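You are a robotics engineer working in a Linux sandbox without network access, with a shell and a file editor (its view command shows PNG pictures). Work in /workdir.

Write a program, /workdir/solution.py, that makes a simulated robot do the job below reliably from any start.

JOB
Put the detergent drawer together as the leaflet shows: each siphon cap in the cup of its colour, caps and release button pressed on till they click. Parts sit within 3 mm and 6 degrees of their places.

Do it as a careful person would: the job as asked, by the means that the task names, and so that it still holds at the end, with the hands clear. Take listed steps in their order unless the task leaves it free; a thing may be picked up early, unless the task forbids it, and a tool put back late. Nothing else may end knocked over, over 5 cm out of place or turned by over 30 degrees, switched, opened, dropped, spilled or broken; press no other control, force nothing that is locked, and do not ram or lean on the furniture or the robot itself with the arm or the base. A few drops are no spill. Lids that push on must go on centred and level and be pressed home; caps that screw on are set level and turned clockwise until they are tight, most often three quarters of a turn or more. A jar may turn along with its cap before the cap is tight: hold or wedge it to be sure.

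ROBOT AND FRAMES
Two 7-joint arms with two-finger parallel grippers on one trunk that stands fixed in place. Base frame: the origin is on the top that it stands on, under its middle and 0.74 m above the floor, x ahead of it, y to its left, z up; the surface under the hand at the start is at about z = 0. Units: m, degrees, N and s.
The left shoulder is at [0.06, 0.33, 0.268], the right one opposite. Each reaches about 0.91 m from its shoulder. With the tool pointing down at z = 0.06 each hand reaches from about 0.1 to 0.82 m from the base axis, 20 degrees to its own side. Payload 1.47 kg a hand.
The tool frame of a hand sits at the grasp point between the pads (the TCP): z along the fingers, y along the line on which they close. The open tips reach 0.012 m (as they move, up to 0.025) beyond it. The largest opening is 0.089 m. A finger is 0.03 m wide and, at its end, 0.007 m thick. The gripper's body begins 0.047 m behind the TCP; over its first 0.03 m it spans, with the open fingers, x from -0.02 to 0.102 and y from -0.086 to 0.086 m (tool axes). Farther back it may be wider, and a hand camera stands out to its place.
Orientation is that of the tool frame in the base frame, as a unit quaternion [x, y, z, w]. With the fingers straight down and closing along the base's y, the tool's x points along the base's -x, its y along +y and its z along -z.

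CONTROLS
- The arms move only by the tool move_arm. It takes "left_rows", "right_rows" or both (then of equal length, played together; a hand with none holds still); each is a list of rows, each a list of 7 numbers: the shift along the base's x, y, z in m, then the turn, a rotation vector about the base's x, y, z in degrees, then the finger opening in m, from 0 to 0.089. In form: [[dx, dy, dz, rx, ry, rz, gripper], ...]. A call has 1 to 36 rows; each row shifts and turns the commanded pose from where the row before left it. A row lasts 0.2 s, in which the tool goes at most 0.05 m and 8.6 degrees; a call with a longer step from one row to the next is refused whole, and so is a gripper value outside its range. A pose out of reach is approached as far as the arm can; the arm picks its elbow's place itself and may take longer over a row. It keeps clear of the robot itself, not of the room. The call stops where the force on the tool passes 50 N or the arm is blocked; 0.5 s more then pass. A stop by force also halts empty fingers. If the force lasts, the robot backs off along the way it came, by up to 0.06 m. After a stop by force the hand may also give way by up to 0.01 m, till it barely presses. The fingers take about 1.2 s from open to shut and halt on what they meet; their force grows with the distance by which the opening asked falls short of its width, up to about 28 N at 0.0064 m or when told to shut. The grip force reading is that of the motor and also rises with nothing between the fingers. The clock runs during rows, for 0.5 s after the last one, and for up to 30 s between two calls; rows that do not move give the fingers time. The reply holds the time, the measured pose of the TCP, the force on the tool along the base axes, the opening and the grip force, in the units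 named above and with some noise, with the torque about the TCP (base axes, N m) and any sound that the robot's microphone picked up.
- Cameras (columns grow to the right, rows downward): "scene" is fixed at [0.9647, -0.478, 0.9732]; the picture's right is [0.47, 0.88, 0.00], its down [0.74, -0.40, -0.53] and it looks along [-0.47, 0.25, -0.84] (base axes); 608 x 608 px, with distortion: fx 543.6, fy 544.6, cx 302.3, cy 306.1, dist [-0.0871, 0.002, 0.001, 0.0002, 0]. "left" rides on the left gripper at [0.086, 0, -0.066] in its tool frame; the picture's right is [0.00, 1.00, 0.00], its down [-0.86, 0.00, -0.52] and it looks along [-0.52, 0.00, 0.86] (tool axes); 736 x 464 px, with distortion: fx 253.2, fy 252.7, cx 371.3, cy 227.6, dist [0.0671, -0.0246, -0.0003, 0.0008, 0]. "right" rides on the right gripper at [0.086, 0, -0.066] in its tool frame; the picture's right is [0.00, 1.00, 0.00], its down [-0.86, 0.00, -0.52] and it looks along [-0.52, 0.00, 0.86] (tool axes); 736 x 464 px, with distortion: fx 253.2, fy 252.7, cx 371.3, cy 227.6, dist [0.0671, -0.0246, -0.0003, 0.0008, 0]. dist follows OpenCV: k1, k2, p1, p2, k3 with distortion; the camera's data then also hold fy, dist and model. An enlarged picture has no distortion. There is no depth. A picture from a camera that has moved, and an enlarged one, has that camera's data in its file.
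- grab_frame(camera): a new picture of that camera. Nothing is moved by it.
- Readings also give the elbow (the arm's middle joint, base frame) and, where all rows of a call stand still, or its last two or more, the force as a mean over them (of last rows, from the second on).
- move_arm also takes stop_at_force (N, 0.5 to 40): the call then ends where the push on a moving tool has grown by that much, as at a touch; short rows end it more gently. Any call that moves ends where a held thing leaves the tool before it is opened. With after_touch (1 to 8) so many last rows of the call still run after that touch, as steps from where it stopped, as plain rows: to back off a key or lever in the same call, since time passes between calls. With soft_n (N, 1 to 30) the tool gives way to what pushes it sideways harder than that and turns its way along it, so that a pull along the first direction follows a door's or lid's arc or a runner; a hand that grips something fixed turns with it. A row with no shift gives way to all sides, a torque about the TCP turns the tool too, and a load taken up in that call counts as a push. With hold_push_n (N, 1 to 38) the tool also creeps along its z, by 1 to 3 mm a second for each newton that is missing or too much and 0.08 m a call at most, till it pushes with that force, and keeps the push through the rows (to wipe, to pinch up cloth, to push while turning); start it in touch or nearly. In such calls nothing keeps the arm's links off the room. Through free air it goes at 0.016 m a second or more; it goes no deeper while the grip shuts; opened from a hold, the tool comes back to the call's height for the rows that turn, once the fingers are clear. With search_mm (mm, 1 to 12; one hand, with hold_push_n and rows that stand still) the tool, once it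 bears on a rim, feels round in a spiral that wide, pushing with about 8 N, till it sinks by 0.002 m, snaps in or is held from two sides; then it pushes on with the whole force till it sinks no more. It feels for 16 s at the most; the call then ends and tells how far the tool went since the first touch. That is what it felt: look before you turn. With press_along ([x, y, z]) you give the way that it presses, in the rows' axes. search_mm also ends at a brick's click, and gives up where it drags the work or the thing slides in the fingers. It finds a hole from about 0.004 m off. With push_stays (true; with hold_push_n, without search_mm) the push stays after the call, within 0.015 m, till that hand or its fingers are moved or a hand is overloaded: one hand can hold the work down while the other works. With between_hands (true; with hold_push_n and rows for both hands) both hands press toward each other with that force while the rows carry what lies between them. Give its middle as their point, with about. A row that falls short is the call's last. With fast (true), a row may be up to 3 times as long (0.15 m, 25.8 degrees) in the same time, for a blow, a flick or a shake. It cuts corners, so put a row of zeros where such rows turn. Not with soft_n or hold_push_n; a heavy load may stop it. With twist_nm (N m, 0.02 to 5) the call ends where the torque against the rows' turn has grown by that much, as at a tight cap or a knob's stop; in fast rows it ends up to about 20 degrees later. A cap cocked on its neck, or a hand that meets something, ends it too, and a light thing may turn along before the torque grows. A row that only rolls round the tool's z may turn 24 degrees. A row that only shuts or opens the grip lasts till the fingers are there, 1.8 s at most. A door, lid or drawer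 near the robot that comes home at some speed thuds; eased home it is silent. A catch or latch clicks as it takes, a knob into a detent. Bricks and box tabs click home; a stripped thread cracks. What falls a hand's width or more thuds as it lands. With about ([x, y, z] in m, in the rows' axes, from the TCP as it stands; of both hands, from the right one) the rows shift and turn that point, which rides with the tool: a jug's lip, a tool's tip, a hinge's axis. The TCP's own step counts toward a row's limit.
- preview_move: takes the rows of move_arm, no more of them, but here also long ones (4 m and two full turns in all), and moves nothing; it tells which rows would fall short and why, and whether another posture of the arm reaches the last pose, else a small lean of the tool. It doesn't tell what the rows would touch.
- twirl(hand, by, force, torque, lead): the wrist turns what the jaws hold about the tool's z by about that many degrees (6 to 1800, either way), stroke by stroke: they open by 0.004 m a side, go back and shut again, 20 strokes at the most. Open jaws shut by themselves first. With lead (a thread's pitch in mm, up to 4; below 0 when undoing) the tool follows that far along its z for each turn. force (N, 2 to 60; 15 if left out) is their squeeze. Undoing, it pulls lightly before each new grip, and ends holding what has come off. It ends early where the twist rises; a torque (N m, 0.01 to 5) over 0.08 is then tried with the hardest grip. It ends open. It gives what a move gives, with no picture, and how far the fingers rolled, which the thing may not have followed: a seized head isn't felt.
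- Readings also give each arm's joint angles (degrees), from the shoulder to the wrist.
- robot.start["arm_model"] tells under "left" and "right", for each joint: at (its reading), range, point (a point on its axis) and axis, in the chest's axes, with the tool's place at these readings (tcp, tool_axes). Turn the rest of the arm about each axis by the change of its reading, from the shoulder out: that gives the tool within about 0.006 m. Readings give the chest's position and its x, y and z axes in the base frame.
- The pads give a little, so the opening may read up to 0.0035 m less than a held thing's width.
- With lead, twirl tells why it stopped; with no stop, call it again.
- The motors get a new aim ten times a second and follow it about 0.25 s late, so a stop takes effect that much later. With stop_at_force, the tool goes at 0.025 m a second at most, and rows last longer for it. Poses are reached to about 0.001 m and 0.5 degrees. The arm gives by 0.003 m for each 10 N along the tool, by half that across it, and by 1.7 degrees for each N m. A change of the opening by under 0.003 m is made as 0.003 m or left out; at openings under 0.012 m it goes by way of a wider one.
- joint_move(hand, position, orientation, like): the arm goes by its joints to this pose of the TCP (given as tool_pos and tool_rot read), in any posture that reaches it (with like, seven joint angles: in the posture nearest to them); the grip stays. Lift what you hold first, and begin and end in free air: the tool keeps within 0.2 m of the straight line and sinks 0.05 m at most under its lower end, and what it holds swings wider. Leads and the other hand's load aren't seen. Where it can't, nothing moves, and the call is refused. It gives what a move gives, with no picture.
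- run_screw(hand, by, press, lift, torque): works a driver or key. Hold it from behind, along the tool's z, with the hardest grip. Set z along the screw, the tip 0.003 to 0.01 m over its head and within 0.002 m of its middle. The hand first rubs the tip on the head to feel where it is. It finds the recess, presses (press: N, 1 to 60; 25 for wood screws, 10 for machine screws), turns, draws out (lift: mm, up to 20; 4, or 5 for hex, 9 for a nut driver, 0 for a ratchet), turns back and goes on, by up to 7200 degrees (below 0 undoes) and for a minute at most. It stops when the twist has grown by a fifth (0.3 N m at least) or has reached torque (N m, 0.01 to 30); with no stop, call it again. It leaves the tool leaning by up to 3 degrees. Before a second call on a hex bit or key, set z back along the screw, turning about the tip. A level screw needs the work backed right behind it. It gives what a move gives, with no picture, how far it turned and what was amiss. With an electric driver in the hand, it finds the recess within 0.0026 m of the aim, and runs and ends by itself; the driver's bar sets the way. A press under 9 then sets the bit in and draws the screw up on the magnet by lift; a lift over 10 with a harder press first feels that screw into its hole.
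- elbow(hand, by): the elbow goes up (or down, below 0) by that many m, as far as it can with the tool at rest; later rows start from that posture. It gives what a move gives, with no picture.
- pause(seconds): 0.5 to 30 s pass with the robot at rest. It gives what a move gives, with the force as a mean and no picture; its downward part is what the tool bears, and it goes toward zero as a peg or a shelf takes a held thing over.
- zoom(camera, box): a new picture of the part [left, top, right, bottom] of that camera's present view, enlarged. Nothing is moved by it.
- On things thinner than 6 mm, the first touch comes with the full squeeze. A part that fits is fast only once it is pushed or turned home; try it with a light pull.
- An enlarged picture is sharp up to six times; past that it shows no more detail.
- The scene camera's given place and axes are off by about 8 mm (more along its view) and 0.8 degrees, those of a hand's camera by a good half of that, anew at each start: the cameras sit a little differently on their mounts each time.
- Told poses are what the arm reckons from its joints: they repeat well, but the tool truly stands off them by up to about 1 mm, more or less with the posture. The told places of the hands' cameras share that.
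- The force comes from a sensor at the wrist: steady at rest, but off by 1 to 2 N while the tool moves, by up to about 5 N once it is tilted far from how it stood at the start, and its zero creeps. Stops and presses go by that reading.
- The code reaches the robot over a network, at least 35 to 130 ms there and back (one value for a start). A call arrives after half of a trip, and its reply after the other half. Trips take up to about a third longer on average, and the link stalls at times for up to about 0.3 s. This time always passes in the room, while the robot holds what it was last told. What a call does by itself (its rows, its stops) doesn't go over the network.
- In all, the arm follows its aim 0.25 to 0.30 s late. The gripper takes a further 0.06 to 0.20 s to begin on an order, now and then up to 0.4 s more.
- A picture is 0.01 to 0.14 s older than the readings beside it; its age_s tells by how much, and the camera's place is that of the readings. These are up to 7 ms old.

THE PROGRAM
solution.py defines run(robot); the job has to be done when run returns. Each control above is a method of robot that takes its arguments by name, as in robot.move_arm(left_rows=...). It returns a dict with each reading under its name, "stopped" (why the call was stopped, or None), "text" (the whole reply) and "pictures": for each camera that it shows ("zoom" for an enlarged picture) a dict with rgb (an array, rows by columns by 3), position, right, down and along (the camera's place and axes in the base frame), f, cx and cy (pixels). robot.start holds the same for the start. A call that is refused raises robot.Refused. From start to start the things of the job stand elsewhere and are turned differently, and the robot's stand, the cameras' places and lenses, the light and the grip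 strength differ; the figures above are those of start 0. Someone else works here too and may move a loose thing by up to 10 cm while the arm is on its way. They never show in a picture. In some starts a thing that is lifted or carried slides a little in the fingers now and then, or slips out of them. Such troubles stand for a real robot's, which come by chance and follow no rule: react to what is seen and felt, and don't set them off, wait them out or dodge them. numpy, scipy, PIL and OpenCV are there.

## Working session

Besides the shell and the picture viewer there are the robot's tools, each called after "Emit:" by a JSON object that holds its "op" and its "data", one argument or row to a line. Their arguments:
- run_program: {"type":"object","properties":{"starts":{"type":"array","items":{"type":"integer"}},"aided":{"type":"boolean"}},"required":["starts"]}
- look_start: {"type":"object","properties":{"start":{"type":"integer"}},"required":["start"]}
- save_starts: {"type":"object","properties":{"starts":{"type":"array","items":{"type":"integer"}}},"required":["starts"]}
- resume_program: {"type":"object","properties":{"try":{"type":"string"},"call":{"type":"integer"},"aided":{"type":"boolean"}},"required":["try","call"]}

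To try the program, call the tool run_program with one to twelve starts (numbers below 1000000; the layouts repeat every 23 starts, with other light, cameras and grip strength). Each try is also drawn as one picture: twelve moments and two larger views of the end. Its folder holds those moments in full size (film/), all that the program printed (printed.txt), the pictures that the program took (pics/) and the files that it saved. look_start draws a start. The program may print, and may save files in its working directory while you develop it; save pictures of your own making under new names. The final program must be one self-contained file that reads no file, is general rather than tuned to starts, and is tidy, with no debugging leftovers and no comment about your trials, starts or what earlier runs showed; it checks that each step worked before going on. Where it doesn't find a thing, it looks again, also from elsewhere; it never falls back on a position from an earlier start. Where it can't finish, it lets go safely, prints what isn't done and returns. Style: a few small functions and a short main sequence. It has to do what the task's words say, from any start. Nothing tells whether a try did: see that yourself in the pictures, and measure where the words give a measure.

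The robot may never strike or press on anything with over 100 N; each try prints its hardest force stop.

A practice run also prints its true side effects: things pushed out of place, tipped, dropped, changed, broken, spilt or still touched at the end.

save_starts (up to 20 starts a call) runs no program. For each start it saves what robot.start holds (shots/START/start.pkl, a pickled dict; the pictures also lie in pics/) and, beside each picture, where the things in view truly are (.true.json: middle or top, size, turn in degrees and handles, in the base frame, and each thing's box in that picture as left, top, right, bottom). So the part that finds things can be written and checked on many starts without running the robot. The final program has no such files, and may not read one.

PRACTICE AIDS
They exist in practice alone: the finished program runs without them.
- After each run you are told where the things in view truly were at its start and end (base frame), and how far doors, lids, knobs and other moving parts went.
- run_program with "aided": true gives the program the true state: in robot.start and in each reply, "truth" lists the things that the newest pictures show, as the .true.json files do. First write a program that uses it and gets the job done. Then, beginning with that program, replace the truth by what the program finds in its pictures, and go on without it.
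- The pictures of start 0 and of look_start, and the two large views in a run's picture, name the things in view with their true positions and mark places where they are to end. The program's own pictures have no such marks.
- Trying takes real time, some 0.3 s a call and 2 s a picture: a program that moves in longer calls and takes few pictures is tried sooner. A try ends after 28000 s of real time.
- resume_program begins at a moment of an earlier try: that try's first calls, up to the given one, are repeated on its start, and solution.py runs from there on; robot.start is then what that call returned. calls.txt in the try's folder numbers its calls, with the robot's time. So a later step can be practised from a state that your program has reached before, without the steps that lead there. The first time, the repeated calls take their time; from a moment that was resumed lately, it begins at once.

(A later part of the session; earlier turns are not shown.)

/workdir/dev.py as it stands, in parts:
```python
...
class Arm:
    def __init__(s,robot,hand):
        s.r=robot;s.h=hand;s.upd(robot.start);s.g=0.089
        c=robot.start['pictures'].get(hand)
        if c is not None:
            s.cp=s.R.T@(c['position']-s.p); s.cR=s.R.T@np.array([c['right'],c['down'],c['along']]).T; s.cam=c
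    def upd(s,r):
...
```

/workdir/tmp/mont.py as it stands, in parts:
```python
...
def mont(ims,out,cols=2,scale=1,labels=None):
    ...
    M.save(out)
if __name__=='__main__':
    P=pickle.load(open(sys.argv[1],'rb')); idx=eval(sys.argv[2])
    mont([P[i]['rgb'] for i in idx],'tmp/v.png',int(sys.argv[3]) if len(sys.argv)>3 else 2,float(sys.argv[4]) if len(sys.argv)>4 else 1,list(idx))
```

```bash
cd /workdir; cat > tmp/grid.py <<'E'
import sys,pickle,numpy as np,cv2
sys.path.insert(0,'tmp'); from mont import mont
P=pickle.load(open(sys.argv[1],'rb'))
out=[]
for p in P:
    Rc=np.array([p['right'],p['down'],p['along']]); R=p['tool_R']
    ax=1 if abs(R[:,0]@p['along'])>.7 else 0
    big=p['f']<2500
    s=(2. if big else 4.); u=np.arange(-300,300)/s; v=np.arange(-300,300)/s-(120 if big else 40)
    U,V=np.meshgrid(u,v); X=np.zeros(U.shape+(3,)); X[...,ax]=U/1e3; X[...,2]=V/1e3
    pc=(X@R.T+p['tool_p']-p['position'])@Rc.T
    im=cv2.remap(p['rgb'],(p['f']*pc[...,0]/pc[...,2]+p['cx']).astype('f4'),(p['f']*pc[...,1]/pc[...,2]+p['cy']).astype('f4'),cv2.INTER_CUBIC)
    im=(255*(im/255.)**.6).astype('u1')
    st=20 if big else 10
    for k in range(-300,300,st):
        x=int((k-u[0])*s); y=int((k-v[0])*s)
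        for yy in range(-300,300,st): cv2.circle(im,(x,int((yy-v[0])*s)),1,(255,0,0) if k*yy else (0,0,255),-1)
        cv2.putText(im,str(k),(x-10,595),0,.35,(255,0,0)); cv2.putText(im,str(k),(0,y+3),0,.35,(255,0,0))
    out.append(im); print(p['f'],p['g'])
mont([out[i] for i in eval(sys.argv[2])],'tmp/v.png',3)
E
python3 tmp/grid.py runs/006_start9/pics.pkl "[0,2,3,1,4,6]"
```

```text
3845.2 0.0889
1422.4 0.0889
3845.2 0.0296
3845.2 0.0
3839.8 0.0
3842.5 0.0885
1422.0 0.0885
```

View /workdir/tmp/v.png

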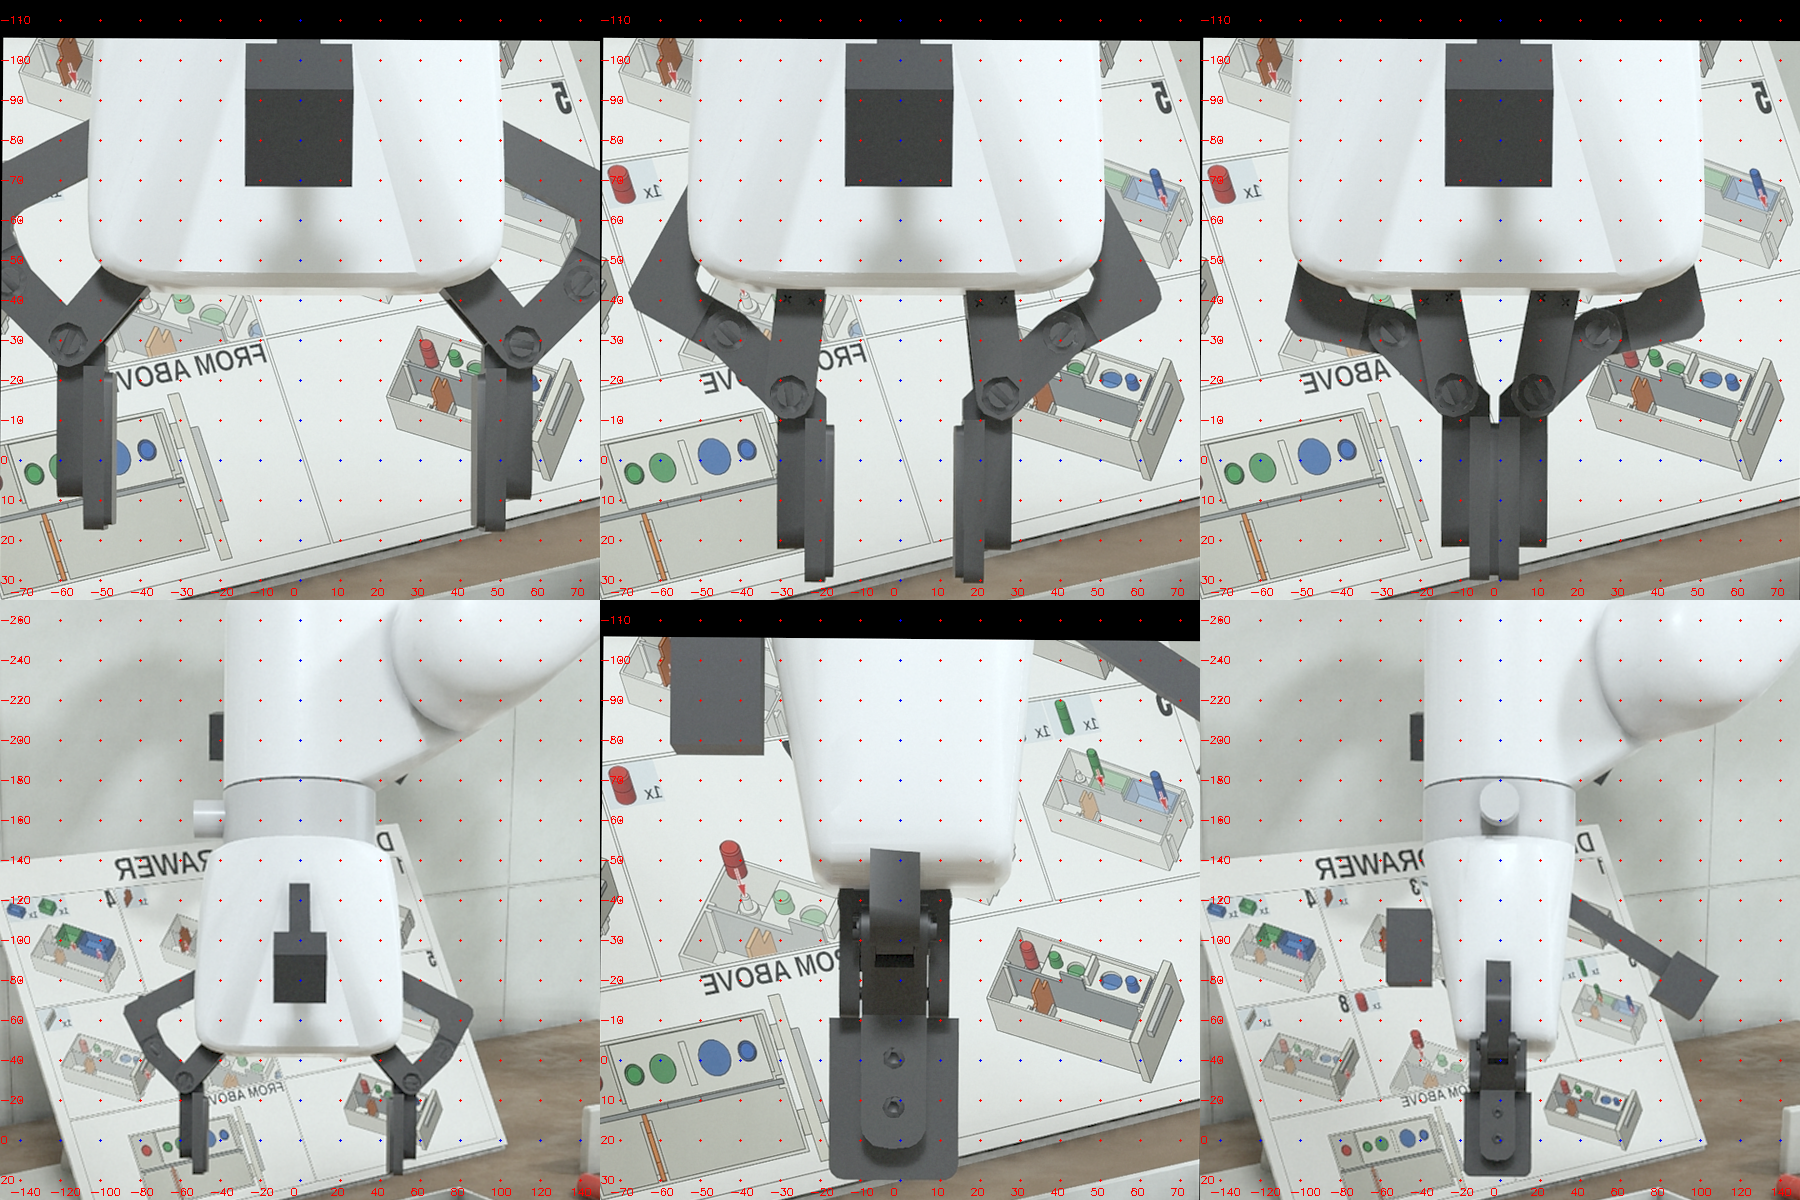

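```bash
mkdir -p /workdir/src; cd /workdir; cat > tmp/vcore.py <<'E'
import numpy as np, cv2, itertools
from scipy.spatial.transform import Rotation as Rot
MM=1e-3
def unit(v): return v/np.maximum(np.linalg.norm(v,axis=-1,keepdims=True),1e-12)
def pose(R=np.eye(3),p=(0,0,0)):
    T=np.eye(4);T[:3,:3]=R;T[:3,3]=p;return T
def twist(d): return pose(Rot.from_rotvec(d[3:]).as_matrix(),d[:3])
def carry(T,P): return P@T[:3,:3].T+T[:3,3]
inv=np.linalg.inv
def Rz(a): return Rot.from_euler('z',a,degrees=True).as_matrix()
class Shape:
    def __init__(s,boxes=(),rounds=(),holes=(),step=3,like=None):
        rows=[];E=np.eye(3);s.counts=[];cnt=iter(like.counts) if like else None
        def count(n):
            n=next(cnt) if like else max(2,int(n)); s.counts.append(n); return n
        s.boxes=np.array([np.sort(np.reshape(b[:6],(3,2)),1).T for b in boxes]).reshape(-1,2,3)*MM
        for b,(lo,hi) in zip(boxes,s.boxes):
            r=b[6]*MM
            for a,i,j in itertools.product(range(3),(0,1),(0,1)):
                u,v=(a+1)%3,(a+2)%3
                n=count((hi[a]-lo[a])/MM/step)
                for t in (np.arange(n)+.5)/n:
                    P=np.zeros(3);P[a]=lo[a]+r+t*(hi[a]-lo[a]-2*r);P[u]=hi[u]-r if i else lo[u]+r;P[v]=hi[v]-r if j else lo[v]+r
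                    rows.append([*P,*E[a],*E[u]*(2*i-1),*E[v]*(2*j-1),r,1])
        nb=len(rows)
        for x,y,prof in rounds:
            prof=np.array(prof,float)*MM;d=unit(np.diff(prof,axis=0));nn=np.c_[d[:,1],-d[:,0]];c=np.array([x,y,0])*MM
            for k in range(1,len(prof)-1):
                n=count(max(16,6.3*prof[k,0]/MM/step*1.5))
                for t in np.arange(n)/n*2*np.pi:
                    e=np.array([np.cos(t),np.sin(t),0])
                    if d[k-1,0]*d[k,1]-d[k-1,1]*d[k,0]>0: rows.append([*(c+e*prof[k,0]+E[2]*prof[k,1]),-e[1],e[0],0,*(e*nn[k-1,0]+E[2]*nn[k-1,1]),*(e*nn[k,0]+E[2]*nn[k,1]),0,1])
            for k in range(len(prof)-1):
                if nn[k,0]>.99:
                    n=count((prof[k+1,1]-prof[k,1])/MM/step*1.5)
                    for t,i,j in itertools.product((np.arange(n)+.5)/n,(-1,1),(-1,1)):
                        rows.append([*(c+E[2]*(prof[k,1]+t*(prof[k+1,1]-prof[k,1]))),*E[2],*E[0]*i,*E[1]*j,prof[k,0],0])
        A=np.array(rows)
        if like: s.keep=like.keep
        else:
            s.keep=np.ones(len(A),bool);B=A[:nb]
            for a,b in((1,-1),(-1,1),(1,1)):
                Q=B[:,:3]+(B[:,12:13]+a*.4*MM)*B[:,6:9]+(B[:,12:13]+b*.4*MM)*B[:,9:12]
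                s.keep[:nb]&=~((Q[:,None]>s.boxes[:,0])&(Q[:,None]<s.boxes[:,1])).all(2).any(1)
        A=A[s.keep];s.P,s.T,s.N1,s.N2,s.r,s.crease=A[:,:3],A[:,3:6],A[:,6:9],A[:,9:12],A[:,12:13],A[:,13]>0
    def edges(s,eye):
        v=unit(s.P-eye);f1=(s.N1*v).sum(1);f2=(s.N2*v).sum(1);mid=unit(s.N1+s.N2)
        sil=f1*f2<0;n=unit(np.cross(s.T,v));n*=np.sign((n*mid).sum(1))[:,None]
        n=np.where(sil[:,None],n,mid)
        ok=sil|((f1<-.1)&(f2<-.1)&s.crease)
        return s.P+s.r*n,n,sil,ok
def hidden(P,eye,boxes,shrink=.45*MM):
    if not len(boxes): return np.zeros(len(P),bool)
    d=1/(eye-P+1e-12)[:,None];a=(boxes[:,0]+shrink-P[:,None])*d;b=(boxes[:,1]-shrink-P[:,None])*d
    t0=np.minimum(a,b).max(2);t1=np.maximum(a,b).min(2)
    return ((t0<t1)&(t1>0)&(t0<1)).any(1)
def proj(pic,Pc): return pic['f']*Pc[:,:2]/Pc[:,2:]+[pic['cx'],pic['cy']]
def profiles(img,uv,n,K):
    t=n[:,::-1]*[1,-1];k=np.arange(-K-1,K+2)
    S=sum(cv2.remap(img,*(uv[:,None]+n[:,None]*k[:,None]+t[:,None]*o).astype('f4').transpose(2,0,1),cv2.INTER_LINEAR,borderMode=cv2.BORDER_REPLICATE) for o in(-3,-1.5,0,1.5,3))/5
    return np.linalg.norm(S[:,2:]-S[:,:-2],axis=2)/2
E
cat > tmp/dims.py <<'E'
import sys,pickle; sys.path.insert(0,'tmp')
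from vcore import *; from mont import mont
from scipy.optimize import least_squares
np.set_printoptions(precision=2,suppress=True,linewidth=200)
class D(dict): __getattr__=dict.get
def tray(L,W,H,t,r,fl=3): return [(-L,-L+t,-W,W,0,H,r),(L-t,L,-W,W,0,H,r),(-L+t,L-t,-W,-W+t,0,H,r),(-L+t,L-t,W-t,W,0,H,r),(-L+t,L-t,-W+t,W-t,0,fl,r)]
def drawer(d):
    r=d.r;B=tray(100,d.W,d.H,d.t,r)
    for s in(-1,1):
        for e in(-1,1): B.append((e*(100-d.t),e*d.sx,d.sy+s*d.s0,d.sy+s*d.s1,3,d.sh,r))
        B.append((d.fx+s*d.f0,d.fx+s*d.f1,-d.W+d.t,-d.fy,3,d.fh,r)); B.append((d.fx+s*d.f0,d.fx+s*d.f1,-d.fy,-d.gy,3,d.gh,r))
        B.append((-100,-d.tx0,s*d.ty-d.tw0,s*d.ty+d.tw0,d.tz0,d.tz1,r));B.append((-d.tx0,-d.tx1,s*d.ty-d.tw1,s*d.ty+d.tw1,d.tz0,d.tz1,r))
    for x in(d.c0,d.c1,d.c2): B.append((x-d.cw,x+d.cw,d.cy0,d.cy1,3,d.ch,r))
    return B,[(d.bx,d.by,[(d.br,3),(d.br,d.bh-1),(d.br-1,d.bh),(d.pr,d.bh),(d.pr,d.ph-1),(d.pr-1,d.ph),(0,d.ph)])]
def cup(d): return tray(d.L,d.W,32,d.t,d.r),[(d.px,0,[(d.pr,3),(d.pr,d.ph-1),(d.pr-1,d.ph),(0,d.ph)])]
def cover(d): return [(-70,70,-d.W,d.W,0,d.t,0),(d.gx-d.gw,d.gx+d.gw,-d.gl,d.gl,d.t,d.gh,d.r)],[(d['x%d'%k],0,[(d['r%d'%k]+1,d.t),(d['r%d'%k],d.t),(d['r%d'%k],d.t-1)]) for k in range(4)]
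def front(d):
    B=[(-d.t,0,-70,70,0,d.H,d.r),(-d.t,-d.hx,-d.hy,d.hy,d.h0,d.h1,d.hr)]
    for s in(-1,1):
        for e in(-1,1): B.append((0,d.cx,s*d.cy+e*d.c0,s*d.cy+e*d.c1,0,d.cz0,0))
        B.append((0,d.cx,s*d.cy-d.c1,s*d.cy+d.c1,d.cz0,d.cz1,0))
    return B,[]
def cap(d): return [],[(0,0,[(d.b,3),(d.b,d.bc),(d.b+d.bc,0),(d.R,0),(d.R,d.L-d.c),(d.R-d.c,d.L),(0,d.L)])]
def divider(d): return [(-d.L,d.L,-d.t,d.t,0,d.h,d.r),(-d.w,d.w,-d.t,d.t,d.h,d.H,d.r)],[]
def block(d): return [(-75,75,-36,36,0,d.h,d.r)]+[(-d.L,d.L,s*d.y+e*d.g0,s*d.y+e*d.g1,d.h,d.H,d.r) for s in(-1,1) for e in(-1,1)],[]
def at(x,y,z,yaw,lie=0): return pose(Rz(yaw)@Rot.from_euler('y',lie,degrees=True).as_matrix(),[x,y,z])
def fitdims(make,d0,fixed,sets,out,Ks=(25,12,8,5,4,3,3),mountfree=True,free6=True):
    """sets: list of (pics, pose0, mount0). Each picture gets a small own pose change as well."""
    keys=[k for k in d0 if k not in fixed];d=D(d0);nk=len(keys)
    views=[]
    for pics,T0,M in sets:
        for p in pics:
            C=pose(np.array([p['right'],p['down'],p['along']]).T,p['position'])@M
            views.append([p,inv(C)@T0,cv2.GaussianBlur(p['rgb'].astype('f4'),(0,0),.8)])
    for it,K in enumerate(Ks):
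        S=Shape(*make(d),step=2);obs=[]
        for p,X,img in views:
            eye=inv(X)[:3,3];P,n,sil,ok=S.edges(eye);ok&=~hidden(P+n*.2*MM,eye,S.boxes)
            uv=proj(p,carry(X,P));t=unit(proj(p,carry(X,P+S.T*1e-4))-uv);nn=t[:,::-1]*[1,-1]
            ok&=(uv>5).all(1)&(uv<[730,455]).all(1)
            G=profiles(img,uv,nn,K);k=np.arange(-K,K+1)
            pk=np.zeros_like(G);pk[:,1:-1]=np.where((G[:,1:-1]>=G[:,2:])&(G[:,1:-1]>G[:,:-2]),G[:,1:-1],0)
            i=np.clip((np.sqrt(pk)*np.exp(-(k/K)**2)).argmax(1),1,2*K-1);a=np.arange(len(i))
            off=i-K+.5*(G[a,i-1]-G[a,i+1])/np.minimum(G[a,i-1]-2*G[a,i]+G[a,i+1],-1e-6)
            ok&=pk[a,i]>2.5
            obs.append((ok,(uv+nn*off[:,None])[ok],nn[ok],np.where(sil,1,.4)[ok]*np.minimum(1,G[a,i]/10)[ok]))
        usek=it>=2
        def res(x,raw=False):
            dd=D(d);dd.update({k:d[k]+v for k,v in zip(keys,x[:nk])} if usek else {})
            key=tuple(x[:nk])
            if key not in cache: cache[key]=Shape(*make(dd),step=2,like=S)
            S2=cache[key];R=[]
            for j,((p,X,img),(ok,q,nn,w)) in enumerate(zip(views,obs)):
                X2=X@twist(x[nk+6*j:nk+6*j+6]*[MM,MM,MM,.01,.01,.01]);P=S2.edges(inv(X)[:3,3])[0][ok]
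                R.append(((proj(p,carry(X2,P))-q)*nn).sum(1)*w)
            return R if raw else np.concatenate(R+[x[:nk]*.3,x[nk:]*.02])
        cache={};x=np.zeros(nk+6*len(views));r0=res(x)
        J=np.array([(res(x+e*.01)-r0)/.01 for e in np.eye(len(x))]).T
        for _ in range(15):
            r=r0+J@x;w=1/(1+(r/max(.5,K/6))**2);x=-np.linalg.solve(J.T@(J*w[:,None]),J.T@(r0*w))
        print(K,'med',np.round([np.median(abs(r)) for r in res(x,True)],2)) if it==len(Ks)-1 else 0
        if usek: d.update({k:d[k]+v for k,v in zip(keys,x[:nk])})
        for j,v in enumerate(views): v[1]=v[1]@twist(x[nk+6*j:nk+6*j+6]*[MM,MM,MM,.01,.01,.01])
    print({k:round(float(v),2) for k,v in d.items()})
    ims=[];S=Shape(*make(d),step=2)
    for p,X,img in views:
        eye=inv(X)[:3,3];P,n,sil,ok=S.edges(eye);ok&=~hidden(P+n*.2*MM,eye,S.boxes);im=p['rgb'].copy()
        for u,s in zip(proj(p,carry(X,P))[ok],sil[ok]): cv2.circle(im,tuple((u*16).astype(int)),14,(255,0,0) if s else (255,255,0),-1,cv2.LINE_AA,4)
        ims.append(im)
    out.extend(ims);return views
P4=pickle.load(open('runs/004_start9/pics.pkl','rb'));P5=pickle.load(open('runs/005_start0/pics.pkl','rb'))
DR=dict(r=.6,W=60,H=46,t=3,sx=92,sy=0,s0=2.5,s1=5.5,sh=43,fx=40,f0=2.5,f1=5.5,fy=52,fh=43,gy=8,gh=11,tx0=104,tx1=107,ty=35,tw0=3,tw1=6.5,tz0=0,tz1=40,c0=53,c1=-6.5,c2=-90,cw=1.5,cy0=7,cy1=57,ch=15,bx=76,by=30,br=9,bh=33,pr=4,ph=45)
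if __name__=='__main__':
    out=[];I=np.eye(4)
    V=fitdims(drawer,DR,['tz0'],[(P4[7:16],at(.332,-.294,0,-43)@pose(p=[.0035,0,0]),I),(P5[30:37],at(.374,-.256,0,-160)@pose(p=[.0035,0,0]),I)],out)
    pickle.dump([(v[0],v[1]) for v in V],open('tmp/drviews.pkl','wb'))
    mont([out[i] for i in(0,2,7,8,12,15)],'tmp/v.png',2)
E
time python3 tmp/dims.py
```

```text
3 med [0.1  0.12 0.1  0.11 0.09 0.15 0.16 0.28 0.22 0.12 0.13 0.09 0.14 0.11 0.12 0.09]
{'r': 0.48, 'W': 60.03, 'H': 45.84, 't': 3.1, 'sx': 91.1, 'sy': -0.05, 's0': 2.34, 's1': 5.44, 'sh': 45.7, 'fx': 39.98, 'f0': 2.38, 'f1': 5.35, 'fy': 51.04, 'fh': 45.76, 'gy': 8.33, 'gh': 13.77, 'tx0': 103.84, 'tx1': 106.94, 'ty': 35.95, 'tw0': 3.08, 'tw1': 6.93, 'tz0': 0.0, 'tz1': 41.9, 'c0': 53.97, 'c1': -6.04, 'c2': -90.02, 'cw': 1.45, 'cy0': 9.14, 'cy1': 57.0, 'ch': 15.69, 'bx': 76.03, 'by': 31.0, 'br': 9.09, 'bh': 29.11, 'pr': 3.98, 'ph': 42.94}
real	0m26.236s
user	0m27.890s
sys	0m0.404s
```

View /workdir/tmp/v.png

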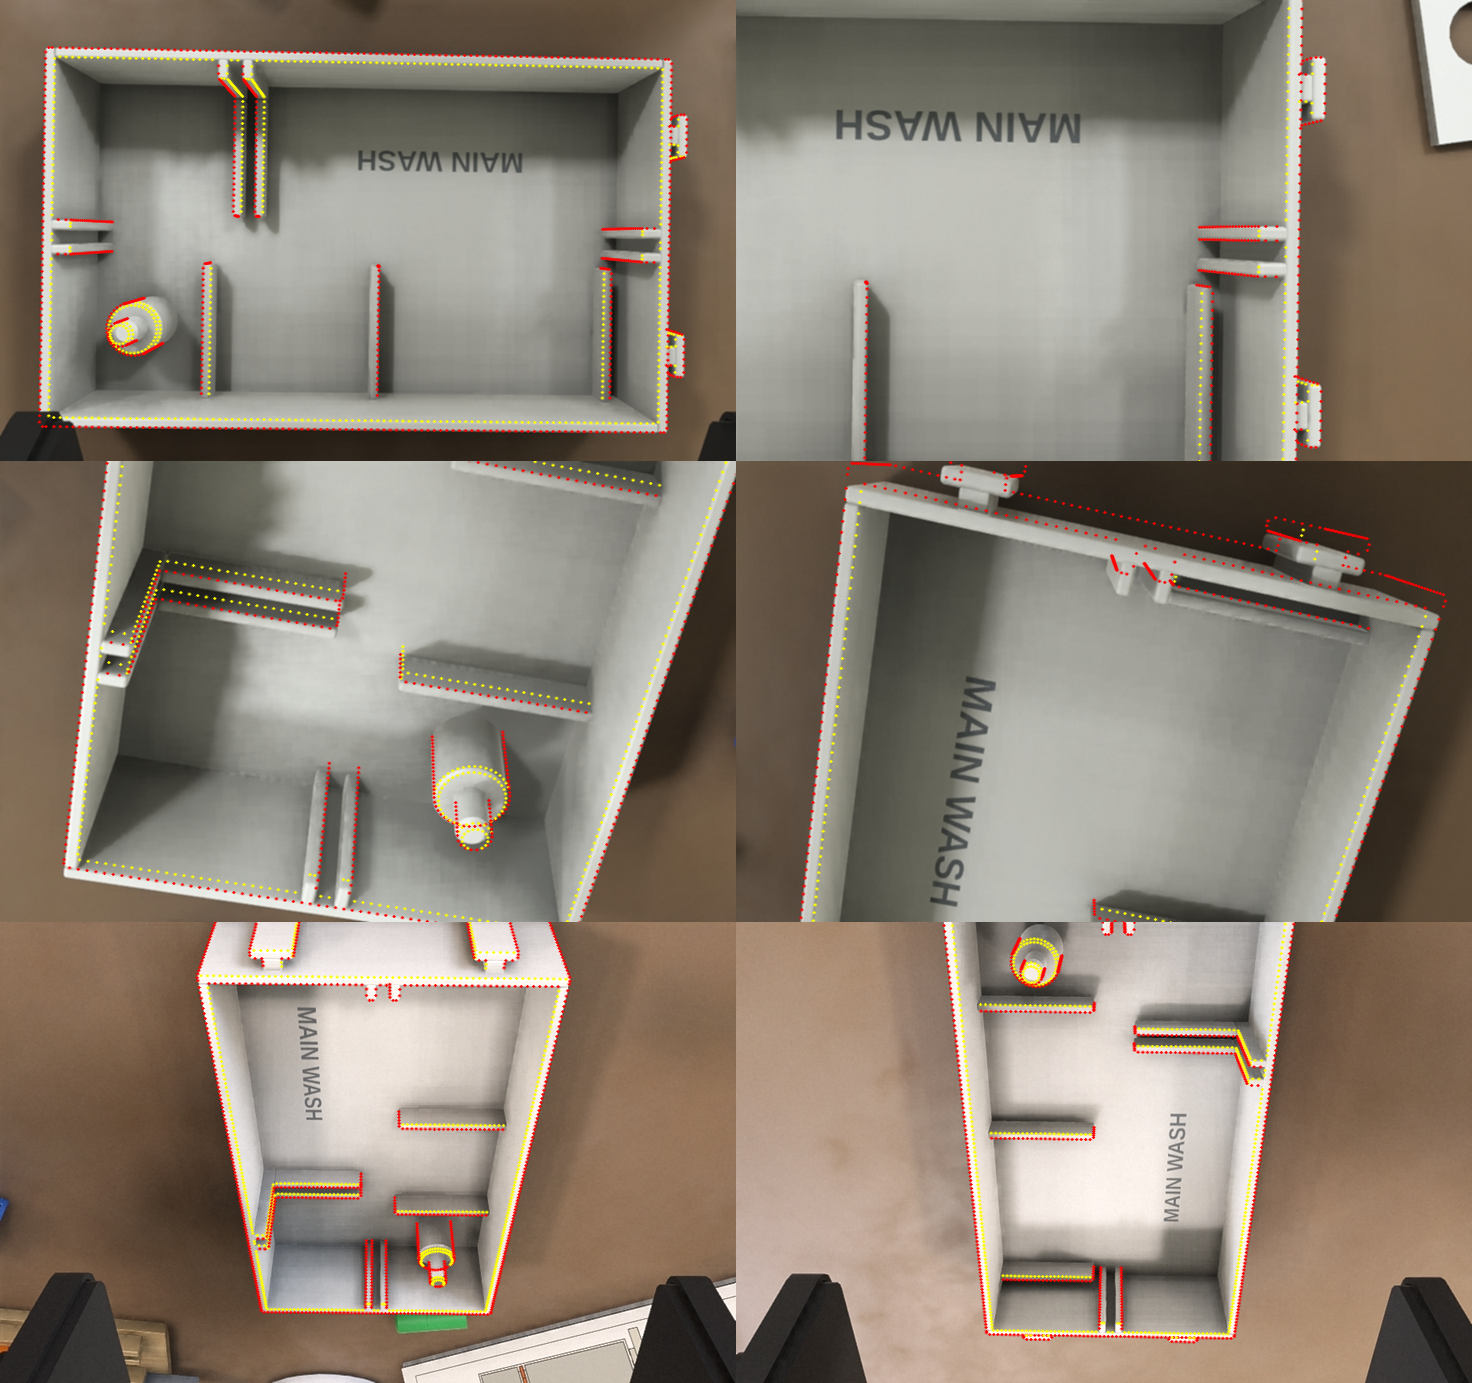

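```bash
cd /workdir; cat > tmp/dims2.py <<'E'
import sys; sys.path.insert(0,'tmp')
from dims import *
V=pickle.load(open('tmp/drviews.pkl','rb'))
def campose(p): return pose(np.array([p['right'],p['down'],p['along']]).T,p['position'])
def handeye(V,T0,flat=True):
    def res(x):
        M=twist(x[:6]*MM);T=T0@twist(x[6:]*MM)
        pts=np.array([[-.1,-.06,.046],[.1,-.06,.046],[.1,.06,.046],[-.1,.06,.046]])
        return np.concatenate([(carry(campose(p)@M@X,pts)-carry(T,pts)).ravel()/MM for p,X in V]+[x*1e-3])
    r=least_squares(res,np.zeros(12));print(r.x);print(r.fun[:-12].reshape(-1,4,3).mean(1).T);print(abs(r.fun[:-12].reshape(-1,12)).max(1));return twist(r.x[:6]*MM)
MR=handeye(V[9:],at(.374,-.256,0,-160)@pose(p=[.0035,0,0]))
print(MR[:3,3]/MM)
out=[];I=np.eye(4)
V=fitdims(cup,dict(L=40,W=26.5,t=3,r=.5,px=-25,pr=4,ph=26),['L'],[(P5[0:6],at(.229,-.048,0,-107),I)],out)
ML=handeye([(v[0],v[1]) for v in V],at(.229,-.048,0,-107))
fitdims(cup,dict(L=28,W=26.5,t=3,r=.5,px=13,pr=4,ph=26),['L'],[(P5[6:12],at(.269,.113,0,-151),ML)],out)
fitdims(cover,dict(W=26.5,t=4,gx=0,gw=2.5,gl=18,gh=18,r=1,x0=-55,x1=-24,x2=24,x3=54,r0=9,r1=15,r2=12,r3=9),[],[(P5[12:17],at(.686,-.34,0,152),MR)],out)
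fitdims(front,dict(t=10,H=58,r=2,hx=18,hy=40,h0=36,h1=44,hr=1.5,cx=8,cy=36,c0=3.5,c1=10.5,cz0=42,cz1=46),[],[(P5[17:23],at(.659,-.594,0,128)@pose(p=[.005,0,0]),MR)],out)
fitdims(cap,dict(b=4.3,bc=1,R=8,L=44,c=1.5),['L'],[(P5[23:26],at(.637,-.44,.008,111+180,90)@pose(p=[0,0,-.022]),MR)],out)
fitdims(cap,dict(b=4.3,bc=1,R=9,L=26,c=1.5),['R'],[(P5[26:30],at(.459,-.484,.009,17,90)@pose(p=[0,0,-.013]),MR)],out)
fitdims(divider,dict(L=96.5,t=2,h=42,w=16,H=56,r=.5),['H'],[(P5[37:42],at(.076,-.129,.008,101),ML)],out)
fitdims(divider,dict(L=27,t=2,h=38,w=12,H=54,r=.5),['H'],[(P5[37:42],at(.119,-.121,.008,101),ML)],out)
fitdims(block,dict(h=8,L=60,y=22,g0=2.7,g1=8.7,H=20,r=.8),[],[(P5[37:42],at(.098,-.125,0,101),ML)],out)
mont([out[i] for i in(2,8,13,18,19,21,24,27,31,37,42,43)],'tmp/v.png',3,.85)
E
time python3 tmp/dims2.py
```

```text
[-0.74  1.42 -8.08 -6.31 -9.36 -5.11  1.11 -0.98 -0.05 -0.74 -0.36 -6.9 ]
[[ 0.35 -0.16 -0.15  0.   -0.01 -0.04  0.01]
 [-0.   -0.09 -0.05  0.16 -0.03 -0.04  0.05]
 [ 0.41 -0.04  0.1  -0.04  0.06 -0.17 -0.31]]
[0.56 0.19 0.2  0.17 0.08 0.17 0.42]
[-0.74  1.42 -8.08]
3 med [0.26 0.31 0.12 0.23 0.13 0.15]
{'L': 40.0, 'W': 26.47, 't': 2.97, 'r': 0.26, 'px': -24.06, 'pr': 4.08, 'ph': 25.93}
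[  37.64    1.11    6.18  -18.99 -169.85  247.42   -0.2    -0.69   -4.17   -7.12   -0.28 -289.54]
[[-1.57  1.34 -0.53 -0.38  0.8   0.34]
 [-0.66  0.21  1.19 -0.45  0.3  -0.59]
 [-3.57  0.71  0.68  1.25  0.42  0.52]]
[6.86 5.87 2.94 5.47 2.49 2.18]
3 med [0.53 0.49 0.55 0.12 0.21 0.16]
{'L': 28.0, 'W': 26.53, 't': 2.82, 'r': 0.06, 'px': 12.94, 'pr': 3.97, 'ph': 26.23}
3 med [0.03 0.02 0.03 0.03 0.04]
{'W': 26.54, 't': 0.02, 'gx': 4.02, 'gw': 3.01, 'gl': 17.74, 'gh': 14.11, 'r': 1.13, 'x0': -53.98, 'x1': -21.98, 'x2': 27.93, 'x3': 54.91, 'r0': 8.59, 'r1': 14.75, 'r2': 11.8, 'r3': 8.64}
3 med [0.09 0.1  0.07 0.15 0.04 0.04]
{'t': 11.38, 'H': 57.7, 'r': 2.08, 'hx': 18.46, 'hy': 39.2, 'h0': 36.69, 'h1': 54.18, 'hr': 1.04, 'cx': 7.13, 'cy': 36.13, 'c0': 3.61, 'c1': 10.4, 'cz0': 41.42, 'cz1': 44.71}
3 med [0.11 0.13 0.4 ]
{'b': 4.36, 'bc': 0.08, 'R': 7.97, 'L': 44.0, 'c': 1.62}
3 med [0.43 0.1  0.12 0.12]
{'b': 5.08, 'bc': -0.06, 'R': 9.0, 'L': 25.84, 'c': 1.55}
3 med [0.43 0.33 0.52 0.44 0.27]
{'L': 99.98, 't': 2.59, 'h': 43.79, 'w': 17.09, 'H': 56.0, 'r': 1.36}
3 med [0.12 0.38 0.41 0.74 0.48]
{'L': 31.88, 't': 1.64, 'h': 36.89, 'w': 14.13, 'H': 54.0, 'r': -1.9}
3 med [0.42 0.42 0.41 0.58 0.37]
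{'h': 7.18, 'L': 60.83, 'y': 22.25, 'g0': 2.75, 'g1': 8.97, 'H': 18.5, 'r': 0.88}
real	0m15.246s
user	0m19.677s
sys	0m0.336s
```

View /workdir/tmp/v.png

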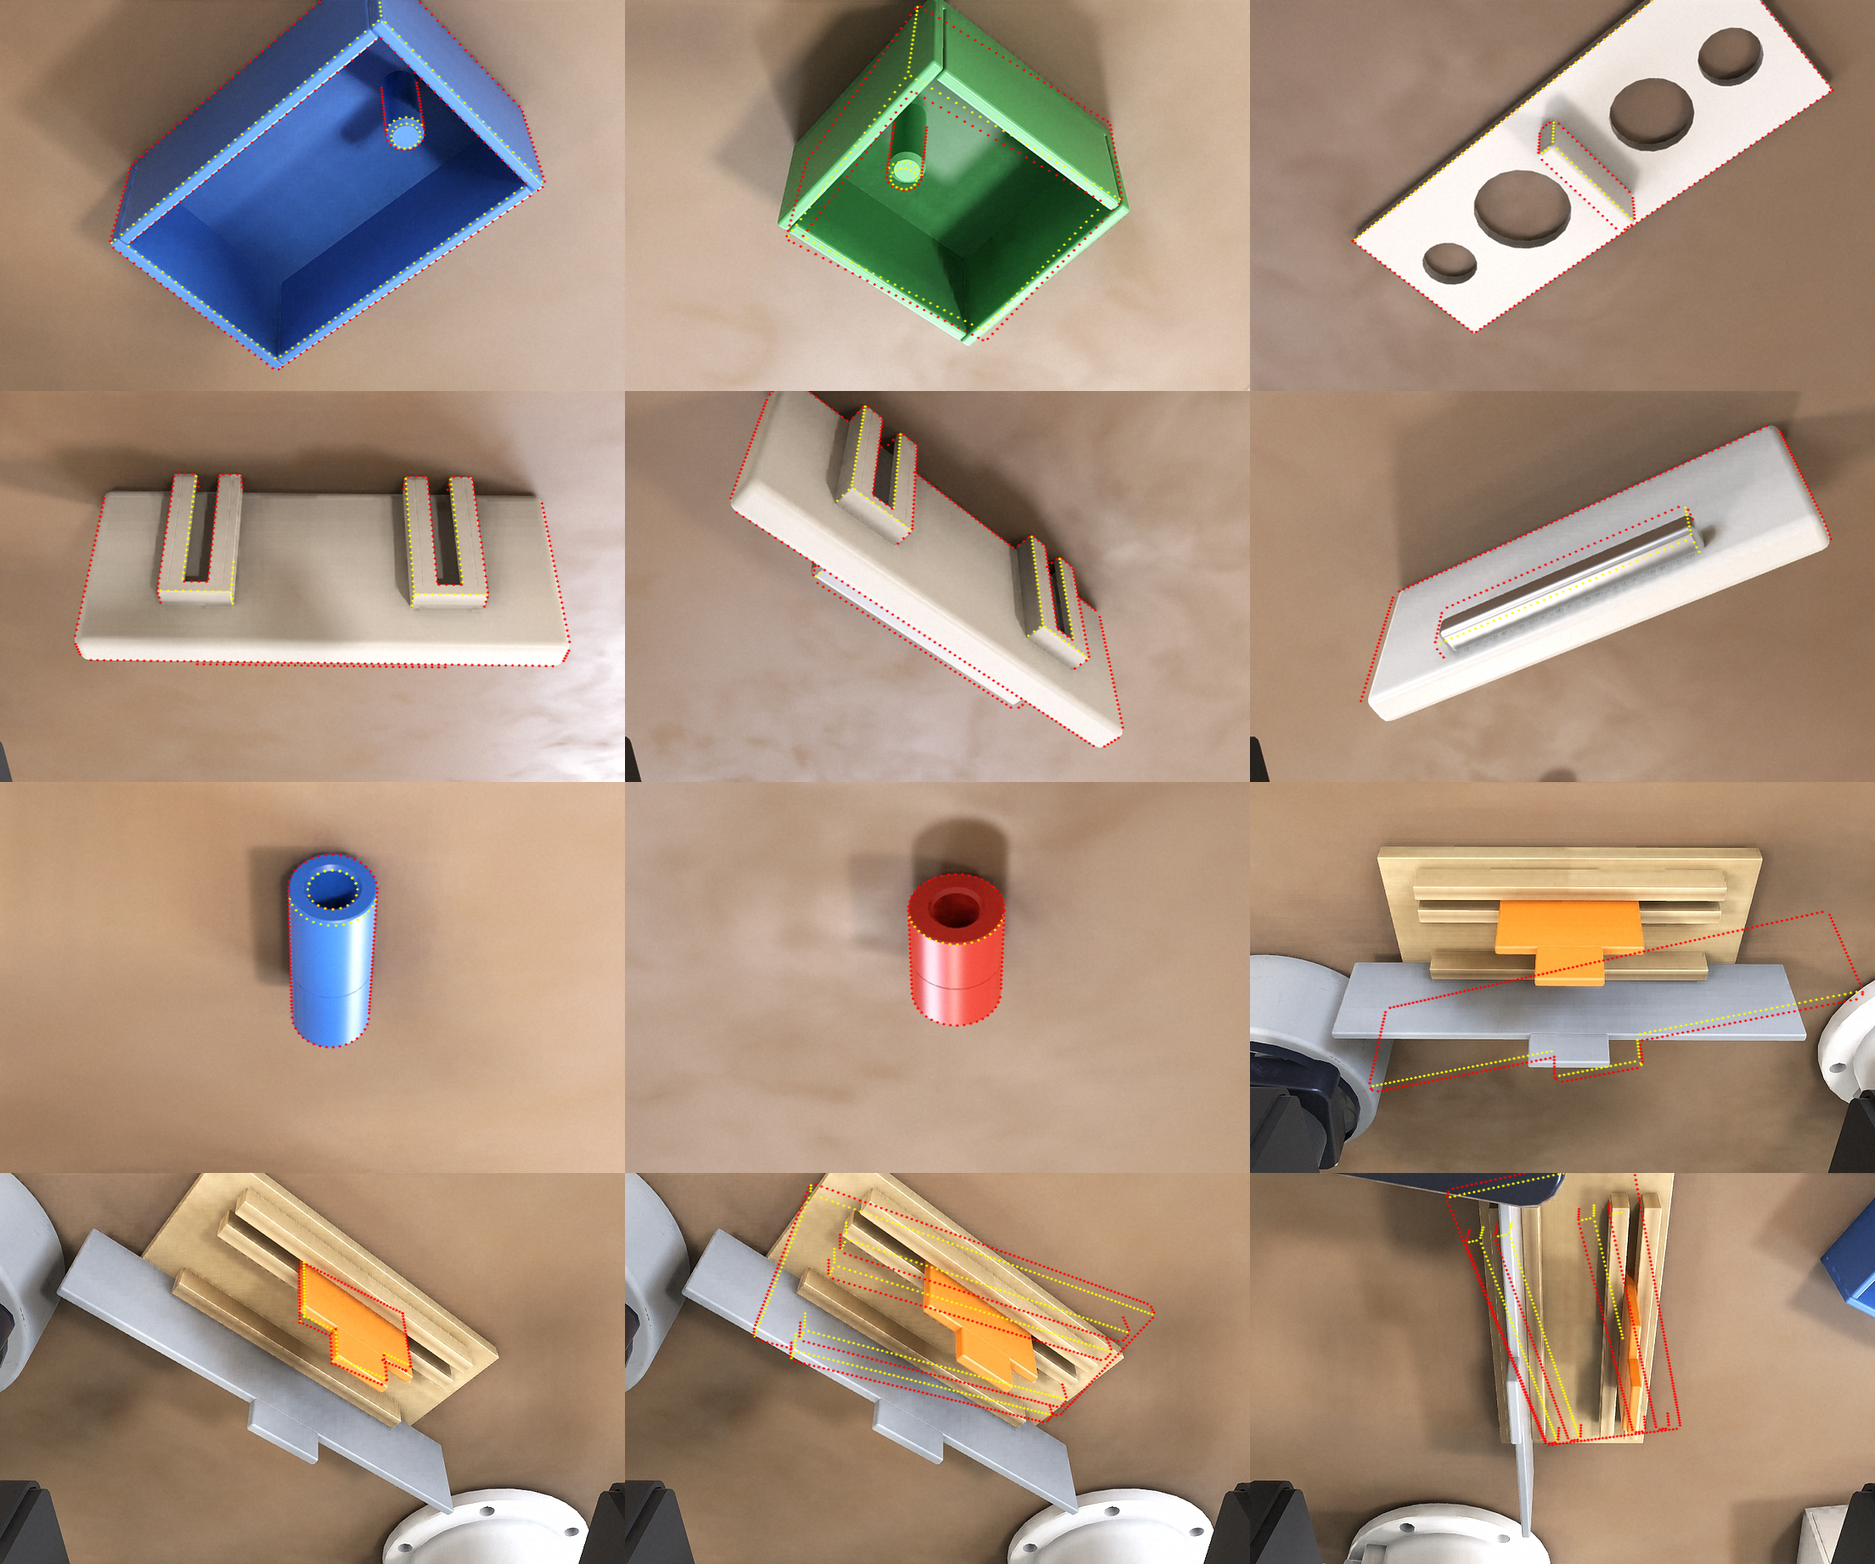

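```bash
cd /workdir; cat > tmp/dims3.py <<'E'
import sys; sys.path.insert(0,'tmp')
from dims import *
def campose(p): return pose(np.array([p['right'],p['down'],p['along']]).T,p['position'])
def joint(objs,M,Ks=(25,16,12,8,5,4,3,3),mfree=1):
    """objs: [make,d,fixed,pics,T]; shared mount, small per-view slack"""
    for o in objs: o[1]=D(o[1]); o.append([np.zeros(6) for p in o[3]])
    for it,K in enumerate(Ks):
        obs=[];Ss=[]
        for make,d,fixed,pics,T,sl in objs:
            S=Shape(*make(d),step=2);Ss.append(S);ob=[]
            for p,s in zip(pics,sl):
                img=cv2.GaussianBlur(p['rgb'].astype('f4'),(0,0),.8);X=inv(campose(p)@M)@T@twist(s)
                eye=inv(X)[:3,3];P,n,sil,ok=S.edges(eye);ok&=~hidden(P+n*.2*MM,eye,S.boxes)
                if make is divider: ok&=(P[:,2]>.022)|(abs(P[:,0])>.078)
                uv=proj(p,carry(X,P));t=unit(proj(p,carry(X,P+S.T*1e-4))-uv);nn=t[:,::-1]*[1,-1]
                ok&=(uv>5).all(1)&(uv<[730,455]).all(1)
                G=profiles(img,uv,nn,K);k=np.arange(-K,K+1)
                pk=np.zeros_like(G);pk[:,1:-1]=np.where((G[:,1:-1]>=G[:,2:])&(G[:,1:-1]>G[:,:-2]),G[:,1:-1],0)
                i=np.clip((np.sqrt(pk)*np.exp(-(k/K)**2)).argmax(1),1,2*K-1);a=np.arange(len(i))
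                off=i-K+.5*(G[a,i-1]-G[a,i+1])/np.minimum(G[a,i-1]-2*G[a,i]+G[a,i+1],-1e-6)
                ok&=pk[a,i]>2.5
                if it<2: ok&=sil
                ob.append((ok,(uv+nn*off[:,None])[ok],nn[ok],np.where(sil,1,.4)[ok]*np.minimum(1,G[a,i]/10)[ok]))
            obs.append(ob)
        sc=np.array([MM,MM,MM,.01,.01,.01]);cache={}
        keys=[[k for k in o[1] if k not in o[2]] for o in objs]
        N=6+sum(6+len(k)+6*len(o[3]) for k,o in zip(keys,objs))
        def res(x,apply=False):
            nonlocal M
            M2=M@twist(x[:6]*sc);i=6;R=[];pri=[x[:6]*(.3 if mfree else 30)];med=[]
            for o,kk,S,ob in zip(objs,keys,Ss,obs):
                make,d,fixed,pics,T,sl=o;T2=T@twist(x[i:i+6]*sc);pri.append(x[i:i+6]*[.3,.3,.5,3,3,.3]);i+=6
                dx=x[i:i+len(kk)];i+=len(kk);pri.append(dx*(.5 if it>2 else 100));dd=D(d);dd.update({k:d[k]+v for k,v in zip(kk,dx)})
                key=(id(o),)+tuple(dx)
                if key not in cache: cache[key]=Shape(*make(dd),step=2,like=S)
                for j,(p,(ok,q,nn,w)) in enumerate(zip(pics,ob)):
                    s=sl[j]+x[i:i+6]*sc;i+=6;pri.append(s/sc*[5,5,5,40,40,40]);X=inv(campose(p)@M2)@T2@twist(s)
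                    P=cache[key].edges(inv(X)[:3,3])[0][ok];R.append(((proj(p,carry(X,P))-q)*nn).sum(1)*w);med.append(np.median(abs(R[-1])))
                    if apply: sl[j]=s
                if apply: o[1]=dd;o[4]=T2
            if apply: M=M2;return med
            return np.concatenate(R),np.concatenate(pri)
        x=np.zeros(N);nr=len(res(x)[0]);f=lambda x:np.concatenate(res(x));r0=f(x)
        J=np.array([(f(x+e*.01)-r0)/.01 for e in np.eye(N)]).T
        for _ in range(15):
            r=r0+J@x;w=1/(1+(r/max(.5,K/5))**2);w[nr:]=1;x=-np.linalg.solve(J.T@(J*w[:,None]),J.T@(r0*w))
        med=res(x,True)
    print(np.round(med,2),M[:3,3]/MM,Rot.from_matrix(M[:3,:3]).as_rotvec(degrees=True))
    for make,d,fixed,pics,T,sl in objs:
        print({k:round(float(v),2) for k,v in d.items()},T[:3,3]/MM,T[2,:3]*57.3);S=Shape(*make(d),step=2)
        for p,s in zip(pics,sl):
            X=inv(campose(p)@M)@T@twist(s);eye=inv(X)[:3,3];P,n,sil,ok=S.edges(eye);ok&=~hidden(P+n*.2*MM,eye,S.boxes);im=p['rgb'].copy()
            for u,s in zip(proj(p,carry(X,P))[ok],sil[ok]): cv2.circle(im,tuple((u*16).astype(int)),14,(255,0,0) if s else (255,255,0),-1,cv2.LINE_AA,4)
            out.append(im)
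    return M
out=[]
ML=joint([[cup,dict(L=40,W=26.5,t=3,r=.5,px=-24,pr=4,ph=26),['L'],P5[0:6],at(.229,-.048,0,-107)],[cup,dict(L=28,W=26.5,t=3,r=.5,px=13,pr=4,ph=26),['L'],P5[6:12],at(.269,.113,0,-151)]],np.eye(4),Ks=(40,25,16,12,8,5,4,3))
joint([[divider,dict(L=96.5,t=2,h=42,w=16,H=56,r=.5),['H'],P5[37:42],at(.076,-.129,.008,101)],[divider,dict(L=27,t=2,h=38,w=12,H=54,r=.5),['H'],P5[37:42],at(.119,-.121,.008,101)],[block,dict(h=8,L=60,y=22,g0=2.7,g1=8.7,H=20,r=.8),[],P5[37:42],at(.098,-.125,0,101)]],ML,Ks=(12,8,8,8,5,4,3,3),mfree=0)
MR=twist(np.array([-0.74,1.42,-8.08,-6.31,-9.36,-5.11])*MM)
joint([[cover,dict(W=26.5,t=4,gx=4,gw=3,gl=18,gh=18,r=1,x0=-54,x1=-22,x2=28,x3=55,r0=8.7,r1=15,r2=12,r3=8.7),[],P5[12:17],at(.686,-.34,0,152)],[front,dict(t=11,H=58,r=2,hx=19,hy=40,h0=40,h1=48,hr=1.5,cx=7,cy=36,c0=3.5,c1=10.5,cz0=42,cz1=45),[],P5[17:23],at(.659,-.594,0,128)@pose(p=[.006,0,0])]],MR,Ks=(12,8,8,8,5,4,3,3),mfree=0)
mont([out[i] for i in(13,18,23,28,34,37)],'tmp/v.png',3,.85)
E
time python3 tmp/dims3.py
```

```text
[0.13 0.17 0.21 0.1  0.17 0.14 0.16 0.17 0.18 0.12 0.17 0.16] [-1.24  3.82  0.34] [-0.02 -0.29 -0.09]
{'L': 40.0, 'W': 26.53, 't': 3.04, 'r': 0.51, 'px': -24.0, 'pr': 4.04, 'ph': 25.95} [228.21 -47.61   0.46] [ 0.05  0.01 57.3 ]
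{'L': 28.0, 'W': 26.54, 't': 3.01, 'r': 0.54, 'px': 12.99, 'pr': 4.02, 'ph': 25.93} [268.43 113.15   0.38] [ 0.02  0.01 57.3 ]
[0.05 0.14 0.09 0.14 0.05 0.09 0.18 0.14 0.53 0.14 0.12 0.1  0.09 0.17 0.12] [-1.25  3.76  0.39] [-0.1  -0.34 -0.11]
{'L': 96.32, 't': 2.14, 'h': 41.78, 'w': 15.89, 'H': 56.0, 'r': 0.69} [  75.31 -128.57    8.77] [ 0.03  0.51 57.3 ]
{'L': 26.93, 't': 1.95, 'h': 37.92, 'w': 11.95, 'H': 54.0, 'r': 0.61} [ 118.85 -120.34    8.59] [-0.01 -0.11 57.3 ]
{'h': 7.42, 'L': 59.89, 'y': 22.03, 'g0': 2.43, 'g1': 9.1, 'H': 19.42, 'r': 0.44} [  97.36 -124.29    1.4 ] [ 0.02 -0.09 57.3 ]
[0.06 0.06 0.04 0.05 0.07 0.1  0.1  0.1  0.13 0.06 0.07] [-0.79  1.35 -8.13] [-0.3  -0.55 -0.23]
{'W': 26.6, 't': 3.82, 'gx': 4.04, 'gw': 2.99, 'gl': 17.86, 'gh': 17.88, 'r': 1.31, 'x0': -53.96, 'x1': -21.97, 'x2': 28.03, 'x3': 55.04, 'r0': 8.6, 'r1': 14.76, 'r2': 11.81, 'r3': 8.63} [ 683.87 -339.45    0.2 ] [ 0.05 -0.06 57.3 ]
{'t': 11.63, 'H': 57.72, 'r': 2.54, 'hx': 19.07, 'hy': 39.21, 'h0': 40.91, 'h1': 50.37, 'hr': -0.79, 'cx': 6.96, 'cy': 36.07, 'c0': 3.61, 'c1': 10.38, 'cz0': 41.28, 'cz1': 44.61} [ 653.31 -588.55   -0.14] [ 0.1  -0.03 57.3 ]
real	0m23.255s
user	0m26.286s
sys	0m0.373s
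```

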